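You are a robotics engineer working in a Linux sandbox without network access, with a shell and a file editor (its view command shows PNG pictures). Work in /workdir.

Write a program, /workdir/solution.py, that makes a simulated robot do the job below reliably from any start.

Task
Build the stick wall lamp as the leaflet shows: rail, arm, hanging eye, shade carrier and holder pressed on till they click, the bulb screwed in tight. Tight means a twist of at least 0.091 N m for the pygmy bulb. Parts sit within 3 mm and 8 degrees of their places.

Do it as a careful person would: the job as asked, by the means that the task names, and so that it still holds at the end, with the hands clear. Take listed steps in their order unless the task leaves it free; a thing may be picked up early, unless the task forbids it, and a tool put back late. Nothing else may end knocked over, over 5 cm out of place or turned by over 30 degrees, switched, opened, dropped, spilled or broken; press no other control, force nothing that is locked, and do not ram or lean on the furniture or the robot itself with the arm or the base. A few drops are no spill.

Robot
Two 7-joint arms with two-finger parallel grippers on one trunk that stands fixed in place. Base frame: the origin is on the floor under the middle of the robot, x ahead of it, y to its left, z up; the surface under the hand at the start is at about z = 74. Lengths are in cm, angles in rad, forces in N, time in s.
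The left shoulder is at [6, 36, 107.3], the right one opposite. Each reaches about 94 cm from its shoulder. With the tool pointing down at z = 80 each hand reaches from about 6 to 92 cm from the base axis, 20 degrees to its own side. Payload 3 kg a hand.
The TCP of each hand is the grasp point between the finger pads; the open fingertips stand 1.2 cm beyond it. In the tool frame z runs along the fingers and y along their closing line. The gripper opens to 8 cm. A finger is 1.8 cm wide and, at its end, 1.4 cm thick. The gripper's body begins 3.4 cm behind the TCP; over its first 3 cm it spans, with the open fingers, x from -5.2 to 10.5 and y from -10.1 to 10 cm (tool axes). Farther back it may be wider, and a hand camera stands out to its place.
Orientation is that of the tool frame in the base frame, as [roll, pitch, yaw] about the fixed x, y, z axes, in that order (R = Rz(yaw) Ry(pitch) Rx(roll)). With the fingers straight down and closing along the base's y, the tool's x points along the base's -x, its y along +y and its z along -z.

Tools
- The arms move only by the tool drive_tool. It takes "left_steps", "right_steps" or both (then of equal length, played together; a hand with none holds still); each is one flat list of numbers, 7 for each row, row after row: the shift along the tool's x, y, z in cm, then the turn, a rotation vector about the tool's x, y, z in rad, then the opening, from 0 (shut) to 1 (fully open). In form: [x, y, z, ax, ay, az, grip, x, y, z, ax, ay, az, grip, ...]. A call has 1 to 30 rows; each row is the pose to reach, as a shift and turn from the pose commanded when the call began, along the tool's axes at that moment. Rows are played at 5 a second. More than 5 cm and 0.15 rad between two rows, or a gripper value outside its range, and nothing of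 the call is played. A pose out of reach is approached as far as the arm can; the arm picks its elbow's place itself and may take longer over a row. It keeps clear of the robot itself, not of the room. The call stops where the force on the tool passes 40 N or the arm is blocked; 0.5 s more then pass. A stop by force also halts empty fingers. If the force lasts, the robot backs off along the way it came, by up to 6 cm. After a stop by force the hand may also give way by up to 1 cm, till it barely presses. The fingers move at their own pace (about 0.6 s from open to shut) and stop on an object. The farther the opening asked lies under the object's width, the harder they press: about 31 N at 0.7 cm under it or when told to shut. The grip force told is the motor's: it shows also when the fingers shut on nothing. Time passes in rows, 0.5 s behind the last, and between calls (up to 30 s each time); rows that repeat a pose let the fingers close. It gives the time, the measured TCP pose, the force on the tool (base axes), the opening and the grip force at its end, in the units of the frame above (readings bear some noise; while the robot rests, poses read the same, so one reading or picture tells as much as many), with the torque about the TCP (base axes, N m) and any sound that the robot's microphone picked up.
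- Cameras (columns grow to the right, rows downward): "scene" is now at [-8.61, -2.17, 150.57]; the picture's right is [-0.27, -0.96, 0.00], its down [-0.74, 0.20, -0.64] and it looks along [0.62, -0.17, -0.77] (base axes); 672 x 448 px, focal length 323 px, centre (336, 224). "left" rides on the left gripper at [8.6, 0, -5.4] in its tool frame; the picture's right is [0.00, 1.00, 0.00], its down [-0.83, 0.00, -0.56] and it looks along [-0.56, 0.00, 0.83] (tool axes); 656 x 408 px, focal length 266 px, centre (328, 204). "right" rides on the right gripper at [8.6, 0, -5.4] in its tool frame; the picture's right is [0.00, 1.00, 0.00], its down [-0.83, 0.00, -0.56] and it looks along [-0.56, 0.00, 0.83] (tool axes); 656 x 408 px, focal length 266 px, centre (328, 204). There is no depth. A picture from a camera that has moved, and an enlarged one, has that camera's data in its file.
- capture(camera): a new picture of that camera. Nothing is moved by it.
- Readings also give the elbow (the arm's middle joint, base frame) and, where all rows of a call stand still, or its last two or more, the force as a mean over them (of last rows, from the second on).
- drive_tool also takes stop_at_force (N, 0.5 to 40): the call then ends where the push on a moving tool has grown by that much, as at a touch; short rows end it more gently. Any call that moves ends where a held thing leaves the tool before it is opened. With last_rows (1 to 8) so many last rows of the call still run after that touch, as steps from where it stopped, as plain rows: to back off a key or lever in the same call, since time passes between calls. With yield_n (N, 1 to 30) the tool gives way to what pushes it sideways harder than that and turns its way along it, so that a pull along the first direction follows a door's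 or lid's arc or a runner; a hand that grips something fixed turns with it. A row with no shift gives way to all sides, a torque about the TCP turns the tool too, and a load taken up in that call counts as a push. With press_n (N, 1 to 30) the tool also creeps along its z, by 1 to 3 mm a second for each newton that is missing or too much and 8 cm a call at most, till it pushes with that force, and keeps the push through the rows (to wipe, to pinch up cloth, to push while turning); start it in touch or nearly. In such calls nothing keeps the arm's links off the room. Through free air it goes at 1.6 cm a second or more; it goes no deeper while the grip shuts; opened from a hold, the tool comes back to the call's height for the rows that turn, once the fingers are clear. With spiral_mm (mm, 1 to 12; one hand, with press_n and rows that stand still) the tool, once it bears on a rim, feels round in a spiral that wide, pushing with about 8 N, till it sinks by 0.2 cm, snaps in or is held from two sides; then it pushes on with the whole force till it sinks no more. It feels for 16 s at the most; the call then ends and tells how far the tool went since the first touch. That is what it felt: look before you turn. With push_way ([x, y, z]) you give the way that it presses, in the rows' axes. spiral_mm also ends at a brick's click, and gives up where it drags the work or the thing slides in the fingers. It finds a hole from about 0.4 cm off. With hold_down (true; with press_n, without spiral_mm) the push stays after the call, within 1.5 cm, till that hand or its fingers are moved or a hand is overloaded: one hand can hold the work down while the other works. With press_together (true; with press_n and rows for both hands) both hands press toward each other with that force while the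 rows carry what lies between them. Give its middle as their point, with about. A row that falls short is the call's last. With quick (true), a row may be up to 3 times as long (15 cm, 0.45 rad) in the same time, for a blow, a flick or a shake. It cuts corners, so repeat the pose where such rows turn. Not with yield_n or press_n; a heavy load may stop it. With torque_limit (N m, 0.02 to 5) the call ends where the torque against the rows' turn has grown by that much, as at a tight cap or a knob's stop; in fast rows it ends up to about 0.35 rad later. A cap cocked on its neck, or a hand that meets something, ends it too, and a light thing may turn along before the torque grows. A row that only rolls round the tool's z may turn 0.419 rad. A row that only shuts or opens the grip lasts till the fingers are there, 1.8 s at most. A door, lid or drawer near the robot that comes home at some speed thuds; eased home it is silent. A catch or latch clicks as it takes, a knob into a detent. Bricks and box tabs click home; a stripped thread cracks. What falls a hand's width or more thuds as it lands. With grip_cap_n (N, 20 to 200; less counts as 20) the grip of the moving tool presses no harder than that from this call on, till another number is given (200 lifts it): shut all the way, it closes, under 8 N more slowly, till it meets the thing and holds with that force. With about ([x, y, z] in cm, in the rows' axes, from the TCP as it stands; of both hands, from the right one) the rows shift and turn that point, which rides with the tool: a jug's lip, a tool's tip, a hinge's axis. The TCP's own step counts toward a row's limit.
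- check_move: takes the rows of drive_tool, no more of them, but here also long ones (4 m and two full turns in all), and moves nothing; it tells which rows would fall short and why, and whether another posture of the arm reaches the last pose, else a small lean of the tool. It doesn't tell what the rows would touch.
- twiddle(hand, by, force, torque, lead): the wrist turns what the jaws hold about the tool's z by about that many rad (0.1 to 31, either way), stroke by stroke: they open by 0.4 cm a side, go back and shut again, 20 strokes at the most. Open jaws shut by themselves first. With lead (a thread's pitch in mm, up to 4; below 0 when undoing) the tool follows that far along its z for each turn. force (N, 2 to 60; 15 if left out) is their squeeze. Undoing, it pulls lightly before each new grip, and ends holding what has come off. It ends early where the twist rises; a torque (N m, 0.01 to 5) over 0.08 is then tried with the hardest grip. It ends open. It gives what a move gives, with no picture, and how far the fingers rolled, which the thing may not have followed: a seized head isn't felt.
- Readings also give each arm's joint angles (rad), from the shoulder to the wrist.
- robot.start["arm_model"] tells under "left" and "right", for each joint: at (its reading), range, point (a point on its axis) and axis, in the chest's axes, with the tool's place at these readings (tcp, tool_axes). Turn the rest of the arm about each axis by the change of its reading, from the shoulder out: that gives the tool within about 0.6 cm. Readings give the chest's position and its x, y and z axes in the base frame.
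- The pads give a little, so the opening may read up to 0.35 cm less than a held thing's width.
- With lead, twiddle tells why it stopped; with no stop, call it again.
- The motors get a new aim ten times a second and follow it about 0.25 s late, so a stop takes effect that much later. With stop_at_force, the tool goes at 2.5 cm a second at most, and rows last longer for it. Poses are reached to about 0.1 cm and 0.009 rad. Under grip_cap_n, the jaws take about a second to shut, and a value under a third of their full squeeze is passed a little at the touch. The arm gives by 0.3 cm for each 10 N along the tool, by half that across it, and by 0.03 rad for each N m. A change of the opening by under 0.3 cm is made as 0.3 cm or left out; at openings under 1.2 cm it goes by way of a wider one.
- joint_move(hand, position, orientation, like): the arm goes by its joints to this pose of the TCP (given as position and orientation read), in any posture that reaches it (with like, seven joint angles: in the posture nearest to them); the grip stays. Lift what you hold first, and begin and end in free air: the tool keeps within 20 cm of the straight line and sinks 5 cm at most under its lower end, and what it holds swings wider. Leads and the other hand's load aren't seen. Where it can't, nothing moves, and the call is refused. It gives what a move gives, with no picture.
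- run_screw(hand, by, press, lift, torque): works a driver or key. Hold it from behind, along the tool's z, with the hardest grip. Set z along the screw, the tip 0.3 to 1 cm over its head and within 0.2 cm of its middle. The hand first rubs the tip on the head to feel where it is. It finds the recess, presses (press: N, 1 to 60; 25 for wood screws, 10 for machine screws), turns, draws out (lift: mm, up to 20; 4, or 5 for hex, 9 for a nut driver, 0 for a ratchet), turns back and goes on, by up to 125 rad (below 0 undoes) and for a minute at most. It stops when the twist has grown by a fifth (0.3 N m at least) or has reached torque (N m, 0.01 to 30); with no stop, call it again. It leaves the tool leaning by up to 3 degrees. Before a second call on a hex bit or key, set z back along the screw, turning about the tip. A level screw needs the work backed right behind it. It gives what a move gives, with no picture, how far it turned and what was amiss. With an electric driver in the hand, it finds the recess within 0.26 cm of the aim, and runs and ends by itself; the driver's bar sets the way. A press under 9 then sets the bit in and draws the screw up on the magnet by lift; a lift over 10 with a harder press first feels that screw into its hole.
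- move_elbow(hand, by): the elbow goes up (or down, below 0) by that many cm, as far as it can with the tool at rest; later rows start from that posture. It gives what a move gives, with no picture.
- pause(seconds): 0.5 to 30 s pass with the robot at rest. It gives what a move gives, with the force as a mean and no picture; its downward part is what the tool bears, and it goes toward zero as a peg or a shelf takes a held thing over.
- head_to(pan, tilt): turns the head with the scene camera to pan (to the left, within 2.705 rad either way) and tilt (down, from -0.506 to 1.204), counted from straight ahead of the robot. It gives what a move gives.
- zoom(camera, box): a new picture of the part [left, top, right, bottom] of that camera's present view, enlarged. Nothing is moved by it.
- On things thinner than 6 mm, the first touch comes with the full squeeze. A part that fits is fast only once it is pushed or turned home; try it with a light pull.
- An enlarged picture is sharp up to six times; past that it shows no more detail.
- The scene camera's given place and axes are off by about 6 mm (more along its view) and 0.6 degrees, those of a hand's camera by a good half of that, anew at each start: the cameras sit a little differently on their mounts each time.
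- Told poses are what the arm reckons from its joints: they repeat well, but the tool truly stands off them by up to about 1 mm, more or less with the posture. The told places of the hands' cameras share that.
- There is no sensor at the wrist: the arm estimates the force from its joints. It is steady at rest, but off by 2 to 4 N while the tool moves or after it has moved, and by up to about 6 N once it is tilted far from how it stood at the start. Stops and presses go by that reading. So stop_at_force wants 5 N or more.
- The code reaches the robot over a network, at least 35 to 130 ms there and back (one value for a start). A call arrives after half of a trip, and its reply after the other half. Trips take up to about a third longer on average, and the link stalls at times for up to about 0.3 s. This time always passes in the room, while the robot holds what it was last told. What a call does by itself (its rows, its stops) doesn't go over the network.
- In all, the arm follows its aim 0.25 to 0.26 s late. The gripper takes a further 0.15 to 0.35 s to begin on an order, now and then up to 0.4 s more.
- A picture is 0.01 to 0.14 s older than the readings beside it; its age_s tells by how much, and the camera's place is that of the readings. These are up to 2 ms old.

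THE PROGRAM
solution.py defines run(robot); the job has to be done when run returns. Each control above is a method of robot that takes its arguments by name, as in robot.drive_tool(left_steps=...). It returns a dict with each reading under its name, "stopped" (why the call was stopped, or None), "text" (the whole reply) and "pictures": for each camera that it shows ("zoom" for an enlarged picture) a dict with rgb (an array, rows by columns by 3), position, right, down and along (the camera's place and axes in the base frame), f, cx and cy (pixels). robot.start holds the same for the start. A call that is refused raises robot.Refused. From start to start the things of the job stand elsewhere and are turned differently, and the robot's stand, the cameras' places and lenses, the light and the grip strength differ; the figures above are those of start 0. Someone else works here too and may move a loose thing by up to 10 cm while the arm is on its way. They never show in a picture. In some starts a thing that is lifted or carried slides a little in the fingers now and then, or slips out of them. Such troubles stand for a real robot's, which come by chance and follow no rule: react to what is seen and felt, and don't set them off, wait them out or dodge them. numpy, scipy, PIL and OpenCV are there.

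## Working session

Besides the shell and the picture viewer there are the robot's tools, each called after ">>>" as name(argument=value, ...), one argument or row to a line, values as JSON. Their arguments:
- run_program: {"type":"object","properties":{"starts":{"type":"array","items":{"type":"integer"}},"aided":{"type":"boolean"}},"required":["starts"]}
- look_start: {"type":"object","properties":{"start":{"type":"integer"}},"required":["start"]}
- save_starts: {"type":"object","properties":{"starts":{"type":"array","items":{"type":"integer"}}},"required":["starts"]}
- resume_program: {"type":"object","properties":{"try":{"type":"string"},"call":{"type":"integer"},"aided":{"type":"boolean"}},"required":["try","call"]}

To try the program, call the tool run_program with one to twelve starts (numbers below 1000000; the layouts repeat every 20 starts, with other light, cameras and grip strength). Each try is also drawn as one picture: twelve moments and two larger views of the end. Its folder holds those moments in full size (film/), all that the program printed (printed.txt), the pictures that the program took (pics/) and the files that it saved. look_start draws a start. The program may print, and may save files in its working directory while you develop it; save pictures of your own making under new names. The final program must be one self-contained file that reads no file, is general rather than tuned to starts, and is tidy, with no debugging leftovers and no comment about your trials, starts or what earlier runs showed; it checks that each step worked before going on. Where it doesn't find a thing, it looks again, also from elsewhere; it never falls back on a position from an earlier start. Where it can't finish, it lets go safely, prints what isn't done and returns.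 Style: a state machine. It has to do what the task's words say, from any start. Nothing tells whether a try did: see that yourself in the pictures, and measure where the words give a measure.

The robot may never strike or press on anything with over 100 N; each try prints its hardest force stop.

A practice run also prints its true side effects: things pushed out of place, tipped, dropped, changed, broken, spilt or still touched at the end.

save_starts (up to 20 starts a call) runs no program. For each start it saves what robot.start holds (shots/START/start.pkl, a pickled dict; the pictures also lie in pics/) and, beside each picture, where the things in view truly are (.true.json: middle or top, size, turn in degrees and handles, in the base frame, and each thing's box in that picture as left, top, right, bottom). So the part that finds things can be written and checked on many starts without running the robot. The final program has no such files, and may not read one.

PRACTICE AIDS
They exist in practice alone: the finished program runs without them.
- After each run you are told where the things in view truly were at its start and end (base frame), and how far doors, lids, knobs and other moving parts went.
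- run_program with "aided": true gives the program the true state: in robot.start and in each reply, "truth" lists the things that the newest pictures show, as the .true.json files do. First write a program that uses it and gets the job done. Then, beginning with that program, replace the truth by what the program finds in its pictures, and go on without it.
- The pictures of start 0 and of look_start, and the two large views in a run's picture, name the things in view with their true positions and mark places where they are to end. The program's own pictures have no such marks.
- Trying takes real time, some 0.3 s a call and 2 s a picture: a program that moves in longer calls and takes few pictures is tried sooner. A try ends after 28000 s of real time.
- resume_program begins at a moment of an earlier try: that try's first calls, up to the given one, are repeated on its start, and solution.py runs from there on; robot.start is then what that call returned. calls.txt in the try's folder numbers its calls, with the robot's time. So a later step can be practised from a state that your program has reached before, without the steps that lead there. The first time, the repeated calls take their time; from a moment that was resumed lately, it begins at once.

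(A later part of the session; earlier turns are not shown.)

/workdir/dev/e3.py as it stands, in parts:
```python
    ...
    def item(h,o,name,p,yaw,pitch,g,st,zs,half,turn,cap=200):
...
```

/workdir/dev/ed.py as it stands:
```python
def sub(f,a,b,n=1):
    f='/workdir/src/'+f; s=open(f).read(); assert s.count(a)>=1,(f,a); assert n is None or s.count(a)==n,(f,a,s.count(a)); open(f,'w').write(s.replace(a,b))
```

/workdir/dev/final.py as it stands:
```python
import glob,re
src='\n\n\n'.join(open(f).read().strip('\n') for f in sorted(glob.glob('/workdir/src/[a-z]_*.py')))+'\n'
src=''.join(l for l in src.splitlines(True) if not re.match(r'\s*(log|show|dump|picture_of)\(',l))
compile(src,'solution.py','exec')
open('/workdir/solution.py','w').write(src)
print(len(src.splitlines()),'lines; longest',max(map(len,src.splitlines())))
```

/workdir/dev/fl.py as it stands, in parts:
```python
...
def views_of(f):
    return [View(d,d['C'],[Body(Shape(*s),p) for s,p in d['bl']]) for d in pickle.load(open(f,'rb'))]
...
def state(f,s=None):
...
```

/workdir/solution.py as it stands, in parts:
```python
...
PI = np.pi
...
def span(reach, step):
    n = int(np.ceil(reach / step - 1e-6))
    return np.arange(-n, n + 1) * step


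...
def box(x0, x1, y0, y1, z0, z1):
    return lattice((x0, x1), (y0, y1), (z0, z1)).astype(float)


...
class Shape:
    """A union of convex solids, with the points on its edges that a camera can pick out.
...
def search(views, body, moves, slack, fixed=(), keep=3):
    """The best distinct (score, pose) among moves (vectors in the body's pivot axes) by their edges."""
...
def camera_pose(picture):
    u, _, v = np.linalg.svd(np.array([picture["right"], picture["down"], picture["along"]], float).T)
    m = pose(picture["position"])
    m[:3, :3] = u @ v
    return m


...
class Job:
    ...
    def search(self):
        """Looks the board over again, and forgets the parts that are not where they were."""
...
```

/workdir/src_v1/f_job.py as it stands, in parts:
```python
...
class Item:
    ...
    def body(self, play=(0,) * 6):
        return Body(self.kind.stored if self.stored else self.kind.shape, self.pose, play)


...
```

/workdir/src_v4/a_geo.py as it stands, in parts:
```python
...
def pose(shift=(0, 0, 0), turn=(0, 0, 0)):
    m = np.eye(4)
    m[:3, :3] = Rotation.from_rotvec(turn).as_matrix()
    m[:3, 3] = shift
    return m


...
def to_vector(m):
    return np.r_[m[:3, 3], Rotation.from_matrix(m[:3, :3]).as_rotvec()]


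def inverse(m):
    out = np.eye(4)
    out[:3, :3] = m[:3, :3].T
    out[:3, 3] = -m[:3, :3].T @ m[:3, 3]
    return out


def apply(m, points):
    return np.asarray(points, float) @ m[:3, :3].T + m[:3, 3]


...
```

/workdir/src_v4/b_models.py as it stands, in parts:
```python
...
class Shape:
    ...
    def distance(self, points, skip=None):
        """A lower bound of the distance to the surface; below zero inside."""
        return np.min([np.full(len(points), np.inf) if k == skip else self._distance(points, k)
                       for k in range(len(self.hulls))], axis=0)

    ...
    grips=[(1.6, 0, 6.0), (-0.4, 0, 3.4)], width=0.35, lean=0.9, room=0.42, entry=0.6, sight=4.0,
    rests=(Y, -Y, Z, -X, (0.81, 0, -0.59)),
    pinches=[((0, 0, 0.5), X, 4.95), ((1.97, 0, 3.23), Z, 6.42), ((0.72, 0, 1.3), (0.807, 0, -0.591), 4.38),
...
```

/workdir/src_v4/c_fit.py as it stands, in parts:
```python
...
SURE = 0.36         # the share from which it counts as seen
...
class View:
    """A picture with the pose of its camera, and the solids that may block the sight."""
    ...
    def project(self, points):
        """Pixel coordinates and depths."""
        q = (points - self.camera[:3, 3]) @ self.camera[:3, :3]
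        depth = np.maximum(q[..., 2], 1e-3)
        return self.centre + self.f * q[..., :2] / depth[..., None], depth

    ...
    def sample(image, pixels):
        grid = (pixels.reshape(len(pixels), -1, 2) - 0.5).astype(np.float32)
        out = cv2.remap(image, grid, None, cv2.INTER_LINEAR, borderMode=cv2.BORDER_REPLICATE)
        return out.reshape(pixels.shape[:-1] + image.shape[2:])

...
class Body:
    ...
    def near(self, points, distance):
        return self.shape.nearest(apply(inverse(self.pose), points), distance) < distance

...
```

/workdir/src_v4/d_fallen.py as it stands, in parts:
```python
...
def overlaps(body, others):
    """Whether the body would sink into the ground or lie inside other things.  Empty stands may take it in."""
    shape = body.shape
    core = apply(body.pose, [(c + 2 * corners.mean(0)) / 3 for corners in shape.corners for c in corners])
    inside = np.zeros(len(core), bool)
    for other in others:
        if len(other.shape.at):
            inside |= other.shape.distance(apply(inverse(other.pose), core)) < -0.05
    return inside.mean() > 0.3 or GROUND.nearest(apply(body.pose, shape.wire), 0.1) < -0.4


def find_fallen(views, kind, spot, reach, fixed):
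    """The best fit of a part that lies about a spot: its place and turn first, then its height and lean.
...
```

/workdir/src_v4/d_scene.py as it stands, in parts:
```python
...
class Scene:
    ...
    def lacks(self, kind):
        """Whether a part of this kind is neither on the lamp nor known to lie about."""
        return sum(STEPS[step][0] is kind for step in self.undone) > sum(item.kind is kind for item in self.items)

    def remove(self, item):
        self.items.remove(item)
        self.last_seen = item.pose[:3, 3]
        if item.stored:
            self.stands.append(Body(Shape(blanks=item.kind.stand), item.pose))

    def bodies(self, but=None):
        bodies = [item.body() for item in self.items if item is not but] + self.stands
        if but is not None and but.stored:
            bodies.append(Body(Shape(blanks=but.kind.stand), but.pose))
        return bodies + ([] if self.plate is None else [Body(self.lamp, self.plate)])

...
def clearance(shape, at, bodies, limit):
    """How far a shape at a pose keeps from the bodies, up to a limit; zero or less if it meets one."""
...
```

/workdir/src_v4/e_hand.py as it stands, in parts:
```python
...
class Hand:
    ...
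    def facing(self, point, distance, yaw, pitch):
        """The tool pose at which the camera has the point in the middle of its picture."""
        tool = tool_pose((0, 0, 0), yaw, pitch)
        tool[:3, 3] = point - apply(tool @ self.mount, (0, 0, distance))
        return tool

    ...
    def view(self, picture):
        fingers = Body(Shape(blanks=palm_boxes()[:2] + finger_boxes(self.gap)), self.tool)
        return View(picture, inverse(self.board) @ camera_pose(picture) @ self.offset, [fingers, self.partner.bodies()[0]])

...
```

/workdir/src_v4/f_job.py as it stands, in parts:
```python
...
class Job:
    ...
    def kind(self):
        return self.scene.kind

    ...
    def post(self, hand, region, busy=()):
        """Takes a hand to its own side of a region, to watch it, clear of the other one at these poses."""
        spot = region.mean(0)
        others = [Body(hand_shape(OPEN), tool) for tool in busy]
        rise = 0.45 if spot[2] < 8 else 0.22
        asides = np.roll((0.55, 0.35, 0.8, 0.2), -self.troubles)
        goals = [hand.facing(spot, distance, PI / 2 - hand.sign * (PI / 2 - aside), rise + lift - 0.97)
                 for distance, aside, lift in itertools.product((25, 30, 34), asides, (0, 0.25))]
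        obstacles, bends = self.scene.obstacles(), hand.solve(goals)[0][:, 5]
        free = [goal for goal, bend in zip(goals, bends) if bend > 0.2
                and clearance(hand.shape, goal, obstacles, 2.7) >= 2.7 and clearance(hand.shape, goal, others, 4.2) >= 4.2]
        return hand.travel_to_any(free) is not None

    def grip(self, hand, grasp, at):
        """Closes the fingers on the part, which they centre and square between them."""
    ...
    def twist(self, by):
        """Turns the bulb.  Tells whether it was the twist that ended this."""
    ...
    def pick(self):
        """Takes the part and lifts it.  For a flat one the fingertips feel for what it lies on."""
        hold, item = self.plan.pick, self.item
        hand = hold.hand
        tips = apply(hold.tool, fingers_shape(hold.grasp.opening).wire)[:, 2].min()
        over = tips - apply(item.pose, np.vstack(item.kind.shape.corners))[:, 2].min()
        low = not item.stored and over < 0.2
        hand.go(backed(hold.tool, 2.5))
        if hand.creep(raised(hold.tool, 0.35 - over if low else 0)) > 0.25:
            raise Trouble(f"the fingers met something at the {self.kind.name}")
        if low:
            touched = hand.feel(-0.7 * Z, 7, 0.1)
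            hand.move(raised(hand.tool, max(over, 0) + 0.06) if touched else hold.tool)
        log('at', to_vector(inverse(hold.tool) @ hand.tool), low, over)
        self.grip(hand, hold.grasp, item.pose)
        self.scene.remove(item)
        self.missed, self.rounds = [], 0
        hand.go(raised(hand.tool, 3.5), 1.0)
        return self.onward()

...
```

```bash
cd /workdir && python3 -c "
from PIL import Image
ims=[Image.open('runs/042_start16/'+n) for n in ('o05_hunt.jpg','o09_hunt.jpg','o19_hunt.jpg')]
w=1500
ims=[i.resize((w,int(i.height*w/i.width))) for i in ims]
o=Image.new('RGB',(w,sum(i.height for i in ims)));y=0
for i in ims:o.paste(i,(0,y));y+=i.height
o.save('v/a.png');print(o.size)"; ls runs/042_start16 | grep "^d\|^st_.*hunt"; cat dev/fl.py dev/t31.py dev/ed.py
```

```text
(1500, 930)
d162_hunt.pkl
d203_hunt.pkl
d247_hunt.pkl
d289_hunt.pkl
d331_hunt.pkl
d372_hunt.pkl
d523_hunt.pkl
st_139_1_hunt.pkl
st_500_1_hunt.pkl
exec(open('/workdir/dev/tl.py').read())
_d=open('/workdir/dev/dbg.py').read()
import pickle
exec(_d[_d.index('_KINDS ='):_d.index('_TRUE =')])
def log(*a): print(*a)
def views_of(f):
    return [View(d,d['C'],[Body(Shape(*s),p) for s,p in d['bl']]) for d in pickle.load(open(f,'rb'))]
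def meta(run):
    _U.seen={}
    return _U(open(glob.glob(run+'/meta.pkl')[0],'rb')).load()
def show(*a): pass
def dump(*a): pass
def picture_of(*a): pass
class _L:
    def __init__(s,st): s.readings=st
def state(f,s=None):
    import re
    s=int(re.search(r'start(\d+)',f).group(1)) if s is None else s
    st=pickle.load(open('/workdir/shots/%d/start.pkl'%(s%20),'rb')); l=_L(st)
    H=[Hand(l,x,None) for x in ('left','right')]; H[0].partner,H[1].partner=H[1],H[0]
    _U.seen={}; _U.hands=H
    d=_U(open(f,'rb')).load(); job=Job.__new__(Job); job.__dict__.update(d['job']); job.hands=H; job.link=l
    for h,v in zip(H,d['hands']):
        h.__dict__.update(v); h.scene=job.scene
        st[h.side+'_position']=h.aim[:3,3]; st[h.side+'_orientation']=Rotation.from_matrix(h.aim[:3,:3]).as_euler('xyz'); st[h.side+'_finger_gap']=max(h.opening,job.plan.pick.grasp.width if h.load else 0)
    return job

def replay(f):
    """A job whose link serves the pictures that the run took after this state."""
    import re,json,os
    from PIL import Image
    job=state(f); run=os.path.dirname(f); n=int(re.search(r'st_(\d+)_',f).group(1))
    calls=[l.split() for l in open(run+'/calls.txt') if l[0].isdigit()]
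    shots=[int(c[0]) for c in calls if c[-1] in('zoom','capture')]
    files=sorted(glob.glob(run+'/pics/*.png'),key=lambda p:int(os.path.basename(p).split('_')[0]))
    files=[p for p in files if not os.path.basename(p).startswith('000')]
    if len(files)!=len(shots): raise KeyError((len(files),len(shots)))
    todo=[p for c,p in zip(shots,files) if c>n]
    def pic(p): return dict(json.load(open(p[:-3]+'json')),rgb=np.array(Image.open(p).convert('RGB')))
    def look_at(points):
        P=[pic(todo.pop(0)) for _ in range(2)]; H=(job.worker,job.worker.partner)
        for h,p in zip(H,P):
            t=camera_pose(p)@inverse(h.mount); st=job.link.readings
            st[h.side+'_position']=t[:3,3]; st[h.side+'_orientation']=Rotation.from_matrix(t[:3,:3]).as_euler('xyz')
        return tuple(h.view(p) for h,p in zip(H,P))
    job.look_at=look_at
    return job
exec(open('/workdir/dev/fl.py').read())
import re
for run in sys.argv[1:]:
  txt=open(run+'/printed.txt').read()
  spots=re.findall(r'  spot \[([^\]]*)\] \d (.*)',txt)
  D=sorted(glob.glob(run+'/d*_hunt.pkl'),key=lambda f:int(re.search(r'/d(\d+)_',f).group(1)))
  S=sorted((int(re.search(r'st_(\d+)_',f).group(1)),f) for f in glob.glob(run+'/st_*_hunt.pkl'))
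  last=None
  for f,(sp,res) in zip(D,spots):
    n=int(re.search(r'/d(\d+)_',f).group(1)); sf=[x for c,x in S if c<=n][-1]
    if sf==last: continue
    last=sf
    job=state(sf); kind=job.kind; t=time.time()
    fit=find_fallen(views_of(f),kind,np.array(sp.split(),float),max(3,.7*kind.shape.radius),job.scene.bodies())
    print(run[-10:],n,kind.name,'was',res[-12:],'now',fit and (to_vector(fit.pose).round(2),round(fit.pose[2,2],2),'%.2f/%.0f'%(fit.support,fit.seen)),'%.0fs'%(time.time()-t))
def sub(f,a,b,n=1):
    f='/workdir/src/'+f; s=open(f).read(); assert s.count(a)>=1,(f,a); assert n is None or s.count(a)==n,(f,a,s.count(a)); open(f,'w').write(s.replace(a,b))
```

View /workdir/v/a.png

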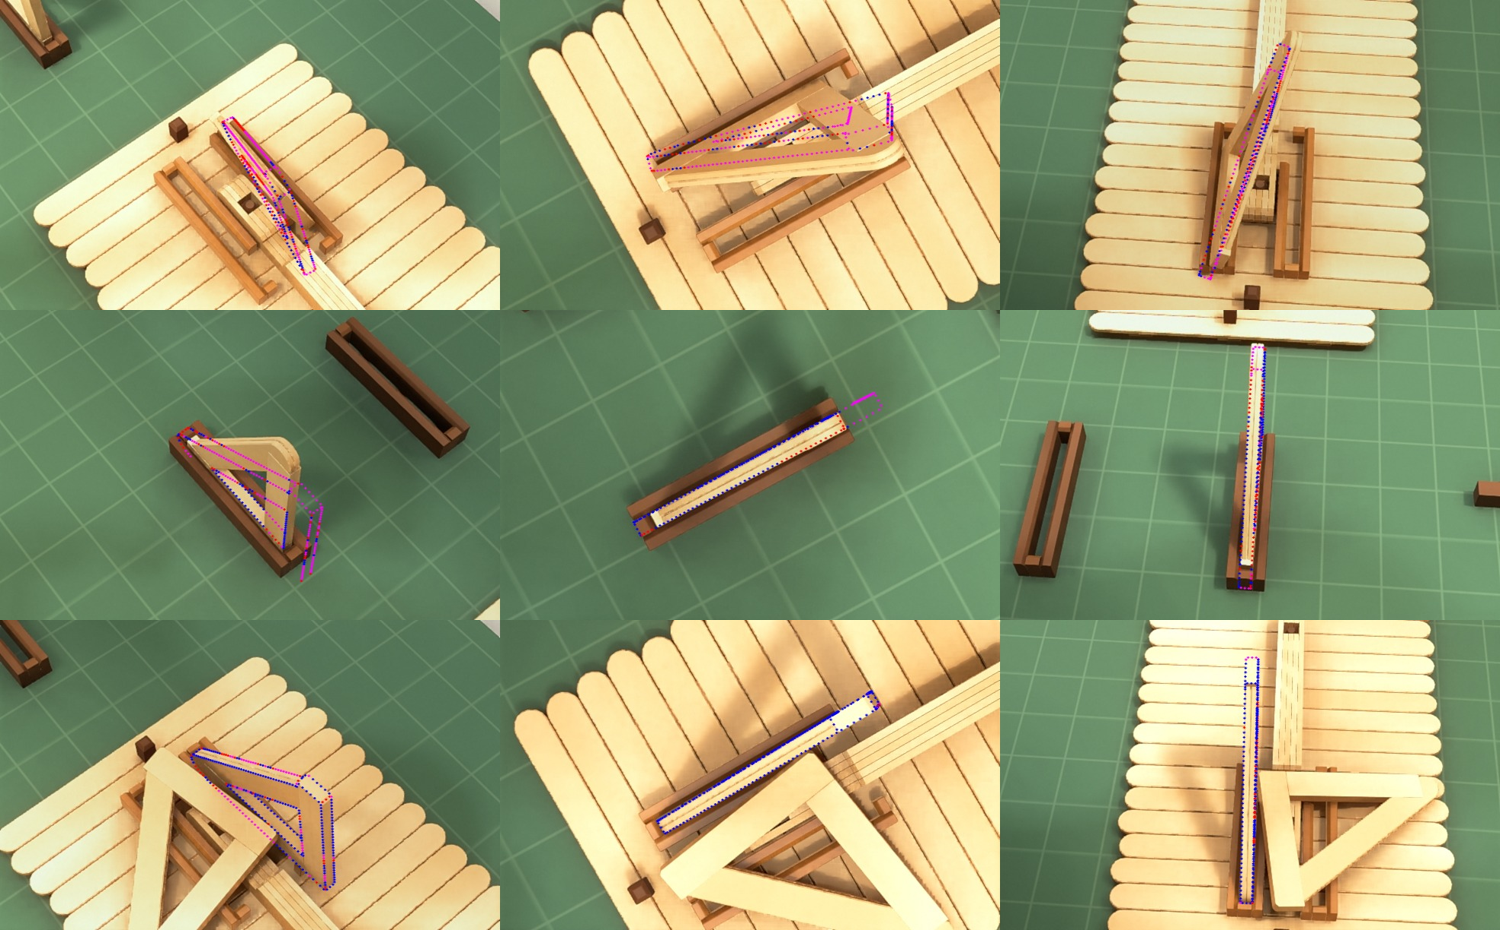

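```bash
cd /workdir && cat > /tmp/e.py <<'EOF'
exec(open('/workdir/dev/ed.py').read())
sub('f_job.py','''        self.grip(hand, hold.grasp, item.pose)
        self.scene.remove(item)
''','''        self.scene.remove(item)
        self.grip(hand, hold.grasp, item.pose)
''')
sub('b_models.py','''    rests=(Y, -Y, Z, -X, (0.81, 0, -0.59)),''','''    rests=(Y, -Y, Z, -X, (0.81, 0, -0.59), (0, 0.4, 0.92), (0, -0.4, 0.92)),''')
sub('d_fallen.py','''    """Whether the body would sink into the ground or lie inside other things.  Empty stands may take it in."""
    shape = body.shape
    core = apply(body.pose, [(c + 2 * corners.mean(0)) / 3 for corners in shape.corners for c in corners])
    inside = np.zeros(len(core), bool)
    for other in others:
        if len(other.shape.at):
            inside |= other.shape.distance(apply(inverse(other.pose), core)) < -0.05
''','''    """Whether the body would sink into the ground, lie inside other things or be one of them.

    Empty stands may take it in."""
    shape = body.shape
    core = apply(body.pose, [(c + 2 * corners.mean(0)) / 3 for corners in shape.corners for c in corners])
    inside = np.zeros(len(core), bool)
    for other in others:
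        if len(other.shape.at):
            inside |= other.shape.distance(apply(inverse(other.pose), core)) < -0.05
            offset = apply(other.pose, other.shape.middle) - apply(body.pose, shape.middle)
            inside |= abs(other.shape.radius - shape.radius) < 0.5 and np.linalg.norm(offset) < 1.5
''')
EOF
python3 /tmp/e.py; cat dev/tl.py | head -20; cat > dev/t35.py <<'EOF'
exec(open('/workdir/dev/fl.py').read())
job=state('runs/042_start16/st_139_1_hunt.pkl'); kind=job.kind
print(kind.shape.radius, kind.stored.radius)
for d,sp in ((162,(-6.005,3.203,0.601)),(289,(-4.4,4.8,.6)),(331,(-15.2,2.8,0))):
    t=time.time(); V=views_of('runs/042_start16/d%d_hunt.pkl'%d)
    fit=find_fallen(V,kind,np.array(sp),max(3,.7*kind.shape.radius),job.scene.bodies())
    print(d,fit and (to_vector(fit.pose).round(2),fit.pose[2,:3].round(2),'%.2f/%.0f'%(fit.support,fit.seen)),'%.0fs'%(time.time()-t))
EOF
python3 dev/t35.py
```

```text
import sys,pickle,glob,time
for f in sorted(glob.glob('/workdir/src/[a-z]_*.py')): exec(compile(open(f).read(),f,'exec'))
np.set_printoptions(precision=3,suppress=True,linewidth=170)
def row(ims):
    H=max(i.shape[0] for i in ims)
    return np.hstack([np.pad(i,((0,H-i.shape[0]),(0,4),(0,0))) for i in ims])
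def put(ims,name,cols=None):
    if cols: ims=[row(ims[i:i+cols]) for i in range(0,len(ims),cols)]
    W=max(i.shape[1] for i in ims)
    cv2.imwrite('/workdir/v/'+name,np.vstack([np.pad(i,((0,4),(0,W-i.shape[1]),(0,0))) for i in ims])[...,::-1])
def overlay(view,bodies,fixed=(),k=1.0,crop=False):
    im=cv2.resize(view.rgb.astype(np.uint8),None,fx=k,fy=k,interpolation=cv2.INTER_CUBIC); A=[]
    for b in bodies:
        P,px,n,sc,L=visible_edges(view,b,[o for o in (*bodies,*fixed) if o is not b])
        if not len(P): continue
        off,cl=nearest_edges(view,px,n,max(1.5,0.06*np.median(sc))); A.append(px*k)
        for p,o,c,s in zip(px,off,cl,sc):
            col=(0,0,255) if c>.3 and abs(o/s)<.025 else (255,0,0) if c>.3 else (255,0,255)
            cv2.circle(im,tuple(int(x) for x in (p*k-.5)*16),16,col,-1,cv2.LINE_AA,4)
    if crop and A:
4.090861051767828 4.426628982066486
162 (array([-6.57,  3.21,  1.07,  0.34,  0.09, -0.01]), array([-0.09,  0.33,  0.94]), '0.67/116') 45s
289 (array([-6.56,  3.2 ,  1.1 ,  0.34,  0.09, -0.01]), array([-0.09,  0.33,  0.94]), '0.60/116') 41s
331 (array([-18.52,   8.  ,   0.12,   0.67,   0.05,  -0.  ]), array([-0.05,  0.62,  0.78]), '0.24/84') 38s
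```

```bash
cd /workdir && python3 dev/final.py && cat > dev/lint.py <<'EOF'
import ast,re,collections
src=open('/workdir/solution.py').read(); tree=ast.parse(src)
loads=collections.Counter()
for n in ast.walk(tree):
    if isinstance(n,ast.Name) and isinstance(n.ctx,ast.Load): loads[n.id]+=1
    if isinstance(n,ast.Attribute) and isinstance(n.ctx,ast.Load): loads[n.attr]+=1
for n in ast.walk(tree):
    if isinstance(n,(ast.FunctionDef,ast.ClassDef)) and not loads[n.name] and not n.name.startswith('__'): print('unused def',n.name,n.lineno)
    if isinstance(n,ast.Attribute) and isinstance(n.ctx,ast.Store) and not loads[n.attr]: print('unused attr',n.attr,n.lineno)
    if isinstance(n,ast.AnnAssign) and not loads[n.target.id]: print('unused field',n.target.id,n.lineno)
    if isinstance(n,(ast.Import,ast.ImportFrom)):
        for a in n.names:
            if not loads[a.asname or a.name]: print('unused import',a.name)
    if isinstance(n,ast.FunctionDef):
        L={m.id for m in ast.walk(n) if isinstance(m,ast.Name) and isinstance(m.ctx,ast.Load)}
        S={m.id for m in ast.walk(n) if isinstance(m,ast.Name) and isinstance(m.ctx,ast.Store)}|{a.arg for a in n.args.args}
        for s in S-L-{'_','self'}: print('unused local',s,'in',n.name,n.lineno)
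for n in tree.body:
    if isinstance(n,ast.Assign):
        for m in ast.walk(n):
            if isinstance(m,ast.Name) and isinstance(m.ctx,ast.Store) and not loads[m.id]: print('unused global',m.id)
import builtins
D={n.id for n in ast.walk(tree) if isinstance(n,ast.Name) and isinstance(n.ctx,ast.Store)}|{n.name for n in ast.walk(tree) if isinstance(n,(ast.FunctionDef,ast.ClassDef))}|{n.arg for n in ast.walk(tree) if isinstance(n,ast.arg)}|{(a.asname or a.name) for n in ast.walk(tree) if isinstance(n,(ast.Import,ast.ImportFrom)) for a in n.names}|{n.name for n in ast.walk(tree) if isinstance(n,ast.ExceptHandler)}
print('undefined',{n.id for n in ast.walk(tree) if isinstance(n,ast.Name)}-D-set(dir(builtins)))
for i,l in enumerate(src.splitlines(),1):
    if len(l)>120: print(i,len(l),l.strip()[:150])
    if re.search(r'truth|pickle|open\(|imwrite|debug|TODO|trial\b.*#',l): print('??',i,l)
EOF
python3 dev/lint.py
```

```text
2163 lines; longest 135
unused global _
undefined set()
561 124 rows, misses, weights, owners, lengths, slack = map(np.concatenate, (rows, misses, weights, owners, lengths, slack))
804 121 return view.sample(image.astype(np.float32), view.project(points + shift)[0].reshape(len(xs), -1, 2)).ravel()
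898 121 LEAFLET = Shape(blanks=[np.vstack([box(-60, 60, 0, 40, -2, -2), box(-60, 60, 8.4, 40, 26, 26)])])    # wherever it stands
1026 122 """The robot's controls, with the newest readings and the number of joints that were heard to click and still hold."""
1350 122 goals = [self.facing(point, distance, PI / 2 + turn * share * self.sign, pitch - less) for less, share in changes]
1358 123 return View(picture, inverse(self.board) @ camera_pose(picture) @ self.offset, [fingers, self.partner.bodies()[0]])
1438 121 for (rank, (x, y, z)), k, lean in itertools.product(enumerate(kind.grips), range(kind.sides), span(kind.lean, 0.15)):
1676 123 and clearance(hand.shape, goal, obstacles, 2.7) >= 2.7 and clearance(hand.shape, goal, others, 4.2) >= 4.2]
1775 122 return [to_vector(inverse(home) @ part.pose) if part.support > SURE else None for home, part in zip(homes, parts)]
1813 135 if scene.lacks(item.kind) and not any(body.near(apply(item.pose, [item.kind.shape.middle]), 1) for body in scene.bodies()):
1892 121 item = min((item for item in scene.items if item.kind is kind), key=lambda item: (item.stored, -item.pose[1, 3]))
2048 121 """The right hand goes over the bulb; the left takes the holder, so that no joint of the lamp bears the twist."""
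```

```bash
cd /workdir && cat > /tmp/e.py <<'EOF'
exec(open('/workdir/dev/ed.py').read())
sub('c_fit.py','''        rows, misses, weights, owners, lengths, slack = map(np.concatenate, (rows, misses, weights, owners, lengths, slack))
''','''        rows, misses, weights, owners, lengths, slack = map(
            np.concatenate, (rows, misses, weights, owners, lengths, slack))
''')
sub('d_fallen.py','''            return view.sample(image.astype(np.float32), view.project(points + shift)[0].reshape(len(xs), -1, 2)).ravel()
''','''            grid = view.project(points + shift)[0].reshape(len(xs), -1, 2)
            return view.sample(image.astype(np.float32), grid).ravel()
''')
sub('d_scene.py','''LEAFLET = Shape(blanks=[np.vstack([box(-60, 60, 0, 40, -2, -2), box(-60, 60, 8.4, 40, 26, 26)])])    # wherever it stands
''','''# The room that the leaning leaflet may take up, wherever it stands.
LEAFLET = Shape(blanks=[np.vstack([box(-60, 60, 0, 40, -2, -2), box(-60, 60, 8.4, 40, 26, 26)])])
''')
sub('e_hand.py','''"""The robot's controls, with the newest readings and the number of joints that were heard to click and still hold."""''',
'''"""The robot's controls, with the newest readings and the number of joints heard to click that still hold."""''')
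sub('e_hand.py','''        goals = [self.facing(point, distance, PI / 2 + turn * share * self.sign, pitch - less) for less, share in changes]
''','''        goals = [self.facing(point, distance, PI / 2 + turn * share * self.sign, pitch - less)
                 for less, share in changes]
''')
sub('e_hand.py','''        return View(picture, inverse(self.board) @ camera_pose(picture) @ self.offset, [fingers, self.partner.bodies()[0]])
''','''        camera = inverse(self.board) @ camera_pose(picture) @ self.offset
        return View(picture, camera, [fingers, self.partner.bodies()[0]])
''')
sub('e_plan.py','''    for (rank, (x, y, z)), k, lean in itertools.product(enumerate(kind.grips), range(kind.sides), span(kind.lean, 0.15)):
''','''    leans = span(kind.lean, 0.15)
    for (rank, (x, y, z)), k, lean in itertools.product(enumerate(kind.grips), range(kind.sides), leans):
''')
sub('f_job.py','''        free = [goal for goal, bend in zip(goals, bends) if bend > 0.2
                and clearance(hand.shape, goal, obstacles, 2.7) >= 2.7 and clearance(hand.shape, goal, others, 4.2) >= 4.2]
''','''        free = [goal for goal, bend in zip(goals, bends)
                if bend > 0.2 and clearance(hand.shape, goal, obstacles, 2.7) >= 2.7
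                and clearance(hand.shape, goal, others, 4.2) >= 4.2]
''')
sub('f_job.py','''        return [to_vector(inverse(home) @ part.pose) if part.support > SURE else None for home, part in zip(homes, parts)]
''','''        return [to_vector(inverse(home) @ part.pose) if part.support > SURE else None
                for home, part in zip(homes, parts)]
''')
sub('f_job.py','''            if scene.lacks(item.kind) and not any(body.near(apply(item.pose, [item.kind.shape.middle]), 1) for body in scene.bodies()):
''','''            middle = apply(item.pose, [item.kind.shape.middle])
            if scene.lacks(item.kind) and not any(body.near(middle, 1) for body in scene.bodies()):
''')
sub('f_job.py','''        item = min((item for item in scene.items if item.kind is kind), key=lambda item: (item.stored, -item.pose[1, 3]))
''','''        item = min((item for item in scene.items if item.kind is kind),
                   key=lambda item: (item.stored, -item.pose[1, 3]))
''')
sub('f_job.py','''"""The right hand goes over the bulb; the left takes the holder, so that no joint of the lamp bears the twist."""''',
'''"""The right hand goes over the bulb; the left takes the holder, so that no other joint bears the twist."""''')
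EOF
python3 /tmp/e.py; python3 dev/final.py; python3 dev/lint.py; cp solution.py dev/final_1.py
```

```text
2173 lines; longest 120
unused global _
undefined set()
```

>>> run_program(
  starts=[112,113,114,115,116,117,118,119,120,121],
  aided=false,
)

```text
start 112: the program ran to its end; ended at 577 s after 399 calls; force stops 0; side effects: none; picture: runs/043_start112/film.png
truly, at the start (base frame, cm): slatted back plate middle [53.1, -11.3, 76.6], turned -93.0 degrees; triangle brace middle [52.5, 7.2, 79.1], turned -93.0 degrees; triangle brace middle [59.5, 6.9, 79.1], turned -93.0 degrees; drum shade middle [55.0, -41.0, 81.6], turned -93.0 degrees; notched rail middle [43.7, 9.7, 77.2], turned -93.0 degrees; forked arm middle [58.6, 17.4, 81.8], turned -93.0 degrees; hanging eye middle [48.2, 20.2, 76.5], turned -93.0 degrees; shade carrier middle [42.6, -29.8, 77.2], turned -93.0 degrees; ribbed bulb holder middle [54.6, -30.4, 78.1], turned -93.0 degrees; pygmy bulb middle [42.0, -40.3, 79.1], turned -93.0 degrees; green craft board middle [51.1, -11.2, 76.1], turned -93.0 degrees; stick wall lamp leaflet middle [82.1, -12.6, 87.3], turned -98.0 degrees
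truly, at the end (base frame, cm): slatted back plate middle [53.1, -11.5, 76.6], turned -93.0 degrees; triangle brace middle [52.3, -5.5, 79.7], turned -93.0 degrees; triangle brace middle [54.7, -5.6, 79.7], turned -93.0 degrees; drum shade middle [53.3, -7.5, 94.5], turned -95.0 degrees; notched rail middle [53.2, -10.2, 77.0], turned -93.0 degrees; forked arm middle [53.4, -7.5, 82.5], turned -93.0 degrees; hanging eye middle [53.8, -0.5, 77.1], turned -93.0 degrees; shade carrier middle [53.4, -7.5, 88.5], turned -95.0 degrees; ribbed bulb holder middle [53.3, -7.5, 91.1], turned -98.0 degrees; pygmy bulb middle [53.3, -7.5, 94.3], turned 130.0 degrees; green craft board middle [51.1, -11.2, 76.1], turned -93.0 degrees
The lamp is built.

start 113: the program ran to its end; ended at 818 s after 535 calls; force stops 0; side effects: none; picture: runs/043_start113/film.png
truly, at the start (base frame, cm): slatted back plate middle [47.1, -7.3, 76.6], turned -92.0 degrees; triangle brace middle [46.2, 11.3, 79.1], turned -92.0 degrees; triangle brace middle [53.2, 11.0, 79.1], turned -92.0 degrees; drum shade middle [49.6, -36.9, 81.6], turned -92.0 degrees; notched rail middle [37.3, 13.6, 77.2], turned -92.0 degrees; forked arm middle [52.0, 21.6, 81.8], turned -92.0 degrees; hanging eye middle [41.6, 24.1, 76.5], turned -92.0 degrees; shade carrier middle [37.0, -26.0, 77.2], turned -92.0 degrees; ribbed bulb holder middle [48.9, -26.4, 78.1], turned -92.0 degrees; pygmy bulb middle [36.6, -36.4, 79.1], turned -92.0 degrees; green craft board middle [45.1, -7.2, 76.1], turned -92.0 degrees; stick wall lamp leaflet middle [75.1, -0.5, 87.3], turned -92.0 degrees
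truly, at the end (base frame, cm): slatted back plate middle [46.8, -7.1, 76.6], turned -92.0 degrees; triangle brace middle [45.9, -1.1, 79.7], turned -92.0 degrees; triangle brace middle [48.3, -1.2, 79.7], turned -92.0 degrees; drum shade middle [46.9, -3.2, 94.5], turned -92.0 degrees; notched rail middle [46.9, -5.8, 77.0], turned -92.0 degrees; forked arm middle [47.0, -3.1, 82.5], turned -92.0 degrees; hanging eye middle [47.3, 3.9, 77.1], turned -92.0 degrees; shade carrier middle [47.0, -3.1, 88.5], turned -92.0 degrees; ribbed bulb holder middle [47.0, -3.1, 91.1], turned -92.0 degrees; pygmy bulb middle [47.0, -3.1, 94.3], turned 134.0 degrees; green craft board middle [45.1, -7.2, 76.1], turned -92.0 degrees
The lamp is built.

start 114: the program ran to its end; ended at 594 s after 384 calls; force stops 0; side effects: none; picture: runs/043_start114/film.png
truly, at the start (base frame, cm): slatted back plate middle [46.8, -11.4, 76.6], turned -93.0 degrees; triangle brace middle [46.2, 7.1, 79.1], turned -93.0 degrees; triangle brace middle [53.2, 6.8, 79.1], turned -93.0 degrees; drum shade middle [49.0, -41.0, 81.6], turned -93.0 degrees; notched rail middle [37.3, 9.5, 77.2], turned -93.0 degrees; forked arm middle [52.1, 17.4, 81.8], turned -93.0 degrees; hanging eye middle [41.7, 20.1, 76.5], turned -93.0 degrees; shade carrier middle [36.5, -30.0, 77.2], turned -93.0 degrees; ribbed bulb holder middle [48.4, -30.5, 78.1], turned -93.0 degrees; pygmy bulb middle [36.0, -40.5, 79.1], turned -93.0 degrees; stick wall lamp leaflet middle [74.5, -15.1, 87.3], turned -85.0 degrees; green craft board middle [44.8, -11.3, 76.1], turned -93.0 degrees
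truly, at the end (base frame, cm): slatted back plate middle [46.6, -11.4, 76.6], turned -94.0 degrees; triangle brace middle [45.7, -5.4, 79.7], turned -94.0 degrees; triangle brace middle [48.1, -5.5, 79.7], turned -93.0 degrees; drum shade middle [46.8, -7.4, 94.5], turned -93.0 degrees; notched rail middle [46.7, -10.1, 77.0], turned -94.0 degrees; forked arm middle [46.8, -7.4, 82.5], turned -93.0 degrees; hanging eye middle [47.2, -0.4, 77.1], turned -93.0 degrees; shade carrier middle [46.8, -7.4, 88.5], turned -93.0 degrees; ribbed bulb holder middle [46.8, -7.4, 91.1], turned -92.0 degrees; pygmy bulb middle [46.8, -7.4, 94.3], turned 132.0 degrees; stick wall lamp leaflet middle [74.5, -15.1, 87.3], turned -85.0 degrees; green craft board middle [44.8, -11.3, 76.1], turned -93.0 degrees
The lamp is built.

start 115: the program ran to its end; ended at 604 s after 406 calls; force stops 0; side effects: none; picture: runs/043_start115/film.png
truly, at the start (base frame, cm): slatted back plate middle [57.4, -4.1, 76.6], turned -93.0 degrees; triangle brace middle [56.8, 14.5, 79.1], turned -93.0 degrees; triangle brace middle [63.8, 14.1, 79.1], turned -93.0 degrees; drum shade middle [59.4, -33.7, 81.6], turned -93.0 degrees; notched rail middle [47.9, 16.9, 77.2], turned -93.0 degrees; forked arm middle [62.8, 24.7, 81.8], turned -93.0 degrees; hanging eye middle [52.5, 27.4, 76.5], turned -93.0 degrees; shade carrier middle [47.0, -22.6, 77.2], turned -93.0 degrees; ribbed bulb holder middle [59.0, -23.2, 78.1], turned -93.0 degrees; pygmy bulb middle [46.4, -33.1, 79.1], turned -93.0 degrees; green craft board middle [55.4, -4.0, 76.1], turned -93.0 degrees; stick wall lamp leaflet middle [86.3, -11.1, 87.3], turned -87.0 degrees
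truly, at the end (base frame, cm): slatted back plate middle [57.6, -4.2, 76.6], turned -93.0 degrees; triangle brace middle [56.8, 1.9, 79.7], turned -93.0 degrees; triangle brace middle [59.1, 1.7, 79.7], turned -93.0 degrees; drum shade middle [57.7, -0.1, 94.5], turned -93.0 degrees; notched rail middle [57.7, -2.9, 77.0], turned -93.0 degrees; forked arm middle [57.8, -0.2, 82.5], turned -93.0 degrees; hanging eye middle [58.2, 6.8, 77.1], turned -93.0 degrees; shade carrier middle [57.8, -0.2, 88.5], turned -93.0 degrees; ribbed bulb holder middle [57.8, -0.2, 91.1], turned -94.0 degrees; pygmy bulb middle [57.8, -0.2, 94.3], turned 121.0 degrees; green craft board middle [55.4, -4.0, 76.1], turned -93.0 degrees
The lamp is built.

start 116: the program ran to its end; ended at 884 s after 589 calls; force stops 0; side effects: none; picture: runs/043_start116/film.png
truly, at the start (base frame, cm): slatted back plate middle [46.4, -12.2, 76.6], turned -90.0 degrees; triangle brace middle [44.8, 6.3, 79.1], turned -90.0 degrees; triangle brace middle [51.8, 6.3, 79.1], turned -90.0 degrees; drum shade middle [49.9, -41.7, 81.6], turned -90.0 degrees; notched rail middle [35.8, 8.2, 77.2], turned -90.0 degrees; forked arm middle [50.3, 16.8, 81.8], turned -90.0 degrees; hanging eye middle [39.8, 19.0, 76.5], turned -90.0 degrees; shade carrier middle [36.9, -31.3, 77.2], turned -90.0 degrees; ribbed bulb holder middle [48.9, -31.2, 78.1], turned -90.0 degrees; stick wall lamp leaflet middle [76.6, -22.1, 87.3], turned -106.0 degrees; green craft board middle [44.4, -12.2, 76.1], turned -90.0 degrees
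truly, at the end (base frame, cm): slatted back plate middle [46.3, -12.4, 76.6], turned -91.0 degrees; triangle brace middle [45.1, -6.4, 79.7], turned -91.0 degrees; triangle brace middle [47.5, -6.4, 79.7], turned -90.0 degrees; drum shade middle [46.3, -8.4, 94.5], turned -91.0 degrees; notched rail middle [46.3, -11.1, 77.0], turned -91.0 degrees; forked arm middle [46.3, -8.4, 82.5], turned -90.0 degrees; hanging eye middle [46.4, -1.4, 77.1], turned -91.0 degrees; shade carrier middle [46.3, -8.4, 88.5], turned -91.0 degrees; ribbed bulb holder middle [46.3, -8.4, 91.1], turned -93.0 degrees; pygmy bulb middle [46.3, -8.4, 94.3], turned 136.0 degrees; stick wall lamp leaflet middle [76.6, -22.1, 87.3], turned -106.0 degrees; green craft board middle [44.4, -12.2, 76.1], turned -90.0 degrees
Setback: the brace does not sit in its place
Setback: there is no way to take the brace
The lamp is built.

start 117: the program ran to its end; ended at 569 s after 395 calls; force stops 0; side effects: none; picture: runs/043_start117/film.png
truly, at the start (base frame, cm): slatted back plate middle [46.8, -3.2, 76.6], turned -91.0 degrees; triangle brace middle [45.7, 15.3, 79.1], turned -91.0 degrees; triangle brace middle [52.7, 15.2, 79.1], turned -91.0 degrees; drum shade middle [49.7, -32.8, 81.6], turned -91.0 degrees; notched rail middle [36.7, 17.5, 77.2], turned -91.0 degrees; forked arm middle [51.4, 25.7, 81.8], turned -91.0 degrees; hanging eye middle [40.9, 28.1, 76.5], turned -91.0 degrees; shade carrier middle [36.9, -22.0, 77.2], turned -91.0 degrees; ribbed bulb holder middle [48.9, -22.3, 78.1], turned -91.0 degrees; pygmy bulb middle [36.7, -32.5, 79.1], turned -91.0 degrees; stick wall lamp leaflet middle [77.7, -3.4, 87.3], turned -88.0 degrees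; green craft board middle [44.8, -3.2, 76.1], turned -91.0 degrees
truly, at the end (base frame, cm): slatted back plate middle [46.6, -3.2, 76.6], turned -93.0 degrees; triangle brace middle [45.7, 2.9, 79.7], turned -93.0 degrees; triangle brace middle [48.2, 2.8, 79.7], turned -93.0 degrees; drum shade middle [46.8, 0.9, 94.5], turned -92.0 degrees; notched rail middle [46.7, -1.9, 77.0], turned -93.0 degrees; forked arm middle [46.8, 0.8, 82.5], turned -93.0 degrees; hanging eye middle [47.2, 7.9, 77.1], turned -92.0 degrees; shade carrier middle [46.8, 0.9, 88.5], turned -92.0 degrees; ribbed bulb holder middle [46.8, 0.9, 91.1], turned -91.0 degrees; pygmy bulb middle [46.8, 0.9, 94.3], turned 132.0 degrees; green craft board middle [44.8, -3.2, 76.1], turned -91.0 degrees
The lamp is built.

start 118: the program ran to its end; ended at 862 s after 594 calls; force stops 0; side effects: none; picture: runs/043_start118/film.png
truly, at the start (base frame, cm): slatted back plate middle [46.6, -7.2, 76.6], turned -91.0 degrees; triangle brace middle [45.5, 11.3, 79.1], turned -91.0 degrees; triangle brace middle [52.5, 11.1, 79.1], turned -91.0 degrees; drum shade middle [49.4, -36.8, 81.6], turned -91.0 degrees; notched rail middle [36.5, 13.5, 77.2], turned -91.0 degrees; forked arm middle [51.2, 21.7, 81.8], turned -91.0 degrees; hanging eye middle [40.8, 24.1, 76.5], turned -91.0 degrees; shade carrier middle [36.6, -26.0, 77.2], turned -91.0 degrees; ribbed bulb holder middle [48.6, -26.3, 78.1], turned -91.0 degrees; pygmy bulb middle [36.4, -36.5, 79.1], turned -91.0 degrees; green craft board middle [44.6, -7.2, 76.1], turned -91.0 degrees; stick wall lamp leaflet middle [78.5, -2.8, 87.3], turned -95.0 degrees
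truly, at the end (base frame, cm): slatted back plate middle [46.4, -7.3, 76.6], turned -91.0 degrees; triangle brace middle [45.4, -1.2, 79.7], turned -91.0 degrees; triangle brace middle [47.8, -1.3, 79.7], turned -91.0 degrees; drum shade middle [46.6, -3.2, 94.5], turned -91.0 degrees; notched rail middle [46.5, -6.0, 77.0], turned -91.0 degrees; forked arm middle [46.5, -3.2, 82.5], turned -91.0 degrees; hanging eye middle [46.7, 3.8, 77.1], turned -92.0 degrees; shade carrier middle [46.5, -3.2, 88.5], turned -91.0 degrees; ribbed bulb holder middle [46.5, -3.2, 91.1], turned -89.0 degrees; pygmy bulb middle [46.5, -3.2, 94.3], turned 137.0 degrees; green craft board middle [44.6, -7.2, 76.1], turned -91.0 degrees
The lamp is built.

start 119: the program ran to its end; ended at 610 s after 408 calls; force stops 0; side effects: none; picture: runs/043_start119/film.png
truly, at the start (base frame, cm): slatted back plate middle [56.4, -7.0, 76.6], turned -90.0 degrees; triangle brace middle [54.9, 11.5, 79.1], turned -90.0 degrees; triangle brace middle [61.9, 11.5, 79.1], turned -90.0 degrees; drum shade middle [59.9, -36.5, 81.6], turned -90.0 degrees; notched rail middle [45.9, 13.5, 77.2], turned -90.0 degrees; forked arm middle [60.4, 22.0, 81.8], turned -90.0 degrees; hanging eye middle [49.9, 24.2, 76.5], turned -90.0 degrees; shade carrier middle [46.9, -26.0, 77.2], turned -90.0 degrees; ribbed bulb holder middle [58.9, -26.0, 78.1], turned -90.0 degrees; pygmy bulb middle [46.9, -36.5, 79.1], turned -90.0 degrees; green craft board middle [54.4, -7.0, 76.1], turned -90.0 degrees; stick wall lamp leaflet middle [84.8, -7.4, 87.3], turned -91.0 degrees
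truly, at the end (base frame, cm): slatted back plate middle [57.0, -7.2, 76.6], turned -90.0 degrees; triangle brace middle [55.8, -1.3, 79.7], turned -89.0 degrees; triangle brace middle [58.1, -1.2, 79.7], turned -90.0 degrees; drum shade middle [57.0, -3.2, 94.5], turned -89.0 degrees; notched rail middle [57.0, -5.9, 77.0], turned -90.0 degrees; forked arm middle [57.0, -3.2, 82.5], turned -89.0 degrees; hanging eye middle [56.9, 3.8, 77.1], turned -90.0 degrees; shade carrier middle [57.0, -3.2, 88.5], turned -89.0 degrees; ribbed bulb holder middle [57.0, -3.2, 91.1], turned -88.0 degrees; pygmy bulb middle [57.0, -3.2, 94.3], turned 138.0 degrees; green craft board middle [54.4, -7.0, 76.1], turned -90.0 degrees
The lamp is built.

start 120: the program ran to its end; ended at 578 s after 386 calls; force stops 0; side effects: none; picture: runs/043_start120/film.png
truly, at the start (base frame, cm): slatted back plate middle [52.9, -13.6, 76.6], turned -92.0 degrees; triangle brace middle [52.2, 5.0, 79.1], turned -92.0 degrees; triangle brace middle [59.2, 4.7, 79.1], turned -92.0 degrees; drum shade middle [55.1, -43.2, 81.6], turned -92.0 degrees; notched rail middle [43.3, 7.4, 77.2], turned -92.0 degrees; forked arm middle [58.1, 15.2, 81.8], turned -92.0 degrees; hanging eye middle [47.7, 17.9, 76.5], turned -92.0 degrees; shade carrier middle [42.5, -32.2, 77.2], turned -92.0 degrees; ribbed bulb holder middle [54.5, -32.7, 78.1], turned -92.0 degrees; pygmy bulb middle [42.1, -42.6, 79.1], turned -92.0 degrees; green craft board middle [50.9, -13.5, 76.1], turned -92.0 degrees; stick wall lamp leaflet middle [81.0, -12.3, 87.3], turned -89.0 degrees
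truly, at the end (base frame, cm): slatted back plate middle [52.7, -13.6, 76.6], turned -94.0 degrees; triangle brace middle [51.9, -7.6, 79.7], turned -94.0 degrees; triangle brace middle [54.3, -7.7, 79.7], turned -94.0 degrees; drum shade middle [53.0, -9.5, 94.5], turned -93.0 degrees; notched rail middle [52.8, -12.3, 77.0], turned -94.0 degrees; forked arm middle [53.0, -9.6, 82.5], turned -93.0 degrees; hanging eye middle [53.4, -2.6, 77.1], turned -93.0 degrees; shade carrier middle [53.0, -9.6, 88.5], turned -93.0 degrees; ribbed bulb holder middle [53.0, -9.6, 91.1], turned -93.0 degrees; pygmy bulb middle [53.0, -9.5, 94.3], turned 123.0 degrees; green craft board middle [50.9, -13.5, 76.1], turned -92.0 degrees; stick wall lamp leaflet middle [81.0, -12.3, 87.3], turned -89.0 degrees
The lamp is built.

start 121: the program ran to its end; ended at 931 s after 657 calls; force stops 1, the hardest at 47 N; side effects: wl holder is still touched; picture: runs/043_start121/film.png
truly, at the start (base frame, cm): slatted back plate middle [51.9, -6.7, 76.6], turned -91.0 degrees; triangle brace middle [50.8, 11.8, 79.1], turned -91.0 degrees; triangle brace middle [57.8, 11.6, 79.1], turned -91.0 degrees; drum shade middle [54.7, -36.3, 81.6], turned -91.0 degrees; notched rail middle [41.8, 14.0, 77.2], turned -91.0 degrees; forked arm middle [56.5, 22.2, 81.8], turned -91.0 degrees; hanging eye middle [46.1, 24.6, 76.5], turned -91.0 degrees; shade carrier middle [42.0, -25.5, 77.2], turned -91.0 degrees; ribbed bulb holder middle [54.0, -25.8, 78.1], turned -91.0 degrees; pygmy bulb middle [41.7, -36.0, 79.1], turned -91.0 degrees; stick wall lamp leaflet middle [80.4, -11.7, 87.3], turned -99.0 degrees; green craft board middle [49.9, -6.7, 76.1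], turned -91.0 degrees
truly, at the end (base frame, cm): slatted back plate middle [48.7, -33.9, 77.0], turned -86.0 degrees; triangle brace middle [46.3, -28.0, 80.0], turned -86.0 degrees; triangle brace middle [48.7, -27.8, 80.2], turned -86.0 degrees; drum shade middle [59.6, -36.8, 81.9], turned -76.0 degrees; notched rail middle [48.6, -32.6, 77.4], turned -86.0 degrees; forked arm middle [50.2, -33.2, 96.6], turned -146.0 degrees; hanging eye middle [47.8, -22.9, 77.5], turned -86.0 degrees; shade carrier middle [50.0, -33.0, 102.6], turned -145.0 degrees; ribbed bulb holder middle [50.0, -33.0, 105.2], turned -145.0 degrees; pygmy bulb middle [41.7, -36.0, 79.1], turned -91.0 degrees; green craft board middle [49.9, -6.7, 76.1], turned -91.0 degrees; stick wall lamp leaflet middle [80.4, -11.7, 87.3], turned -99.0 degrees
Setback: the holder slipped out of the right hand
Setback: the holder and the lamp were not both made out
Setback: the back plate was not found
Setback: the back plate was not found
Setback: the back plate was not found
Setback: the back plate was not found
Setback: the back plate was not found
Setback: the back plate was not found
Setback: the back plate was not found
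Setback: the back plate was not found
Setback: the back plate was not found
Setback: the back plate was not found
Setback: the back plate was not found
Setback: the right hand was stopped: stopped in row 10 (right hand): the force on the tool passed its limit at 47 N (the readings are from after the stop); the commanded pose is now the measured one
Not done: holder, bulb, shade
```

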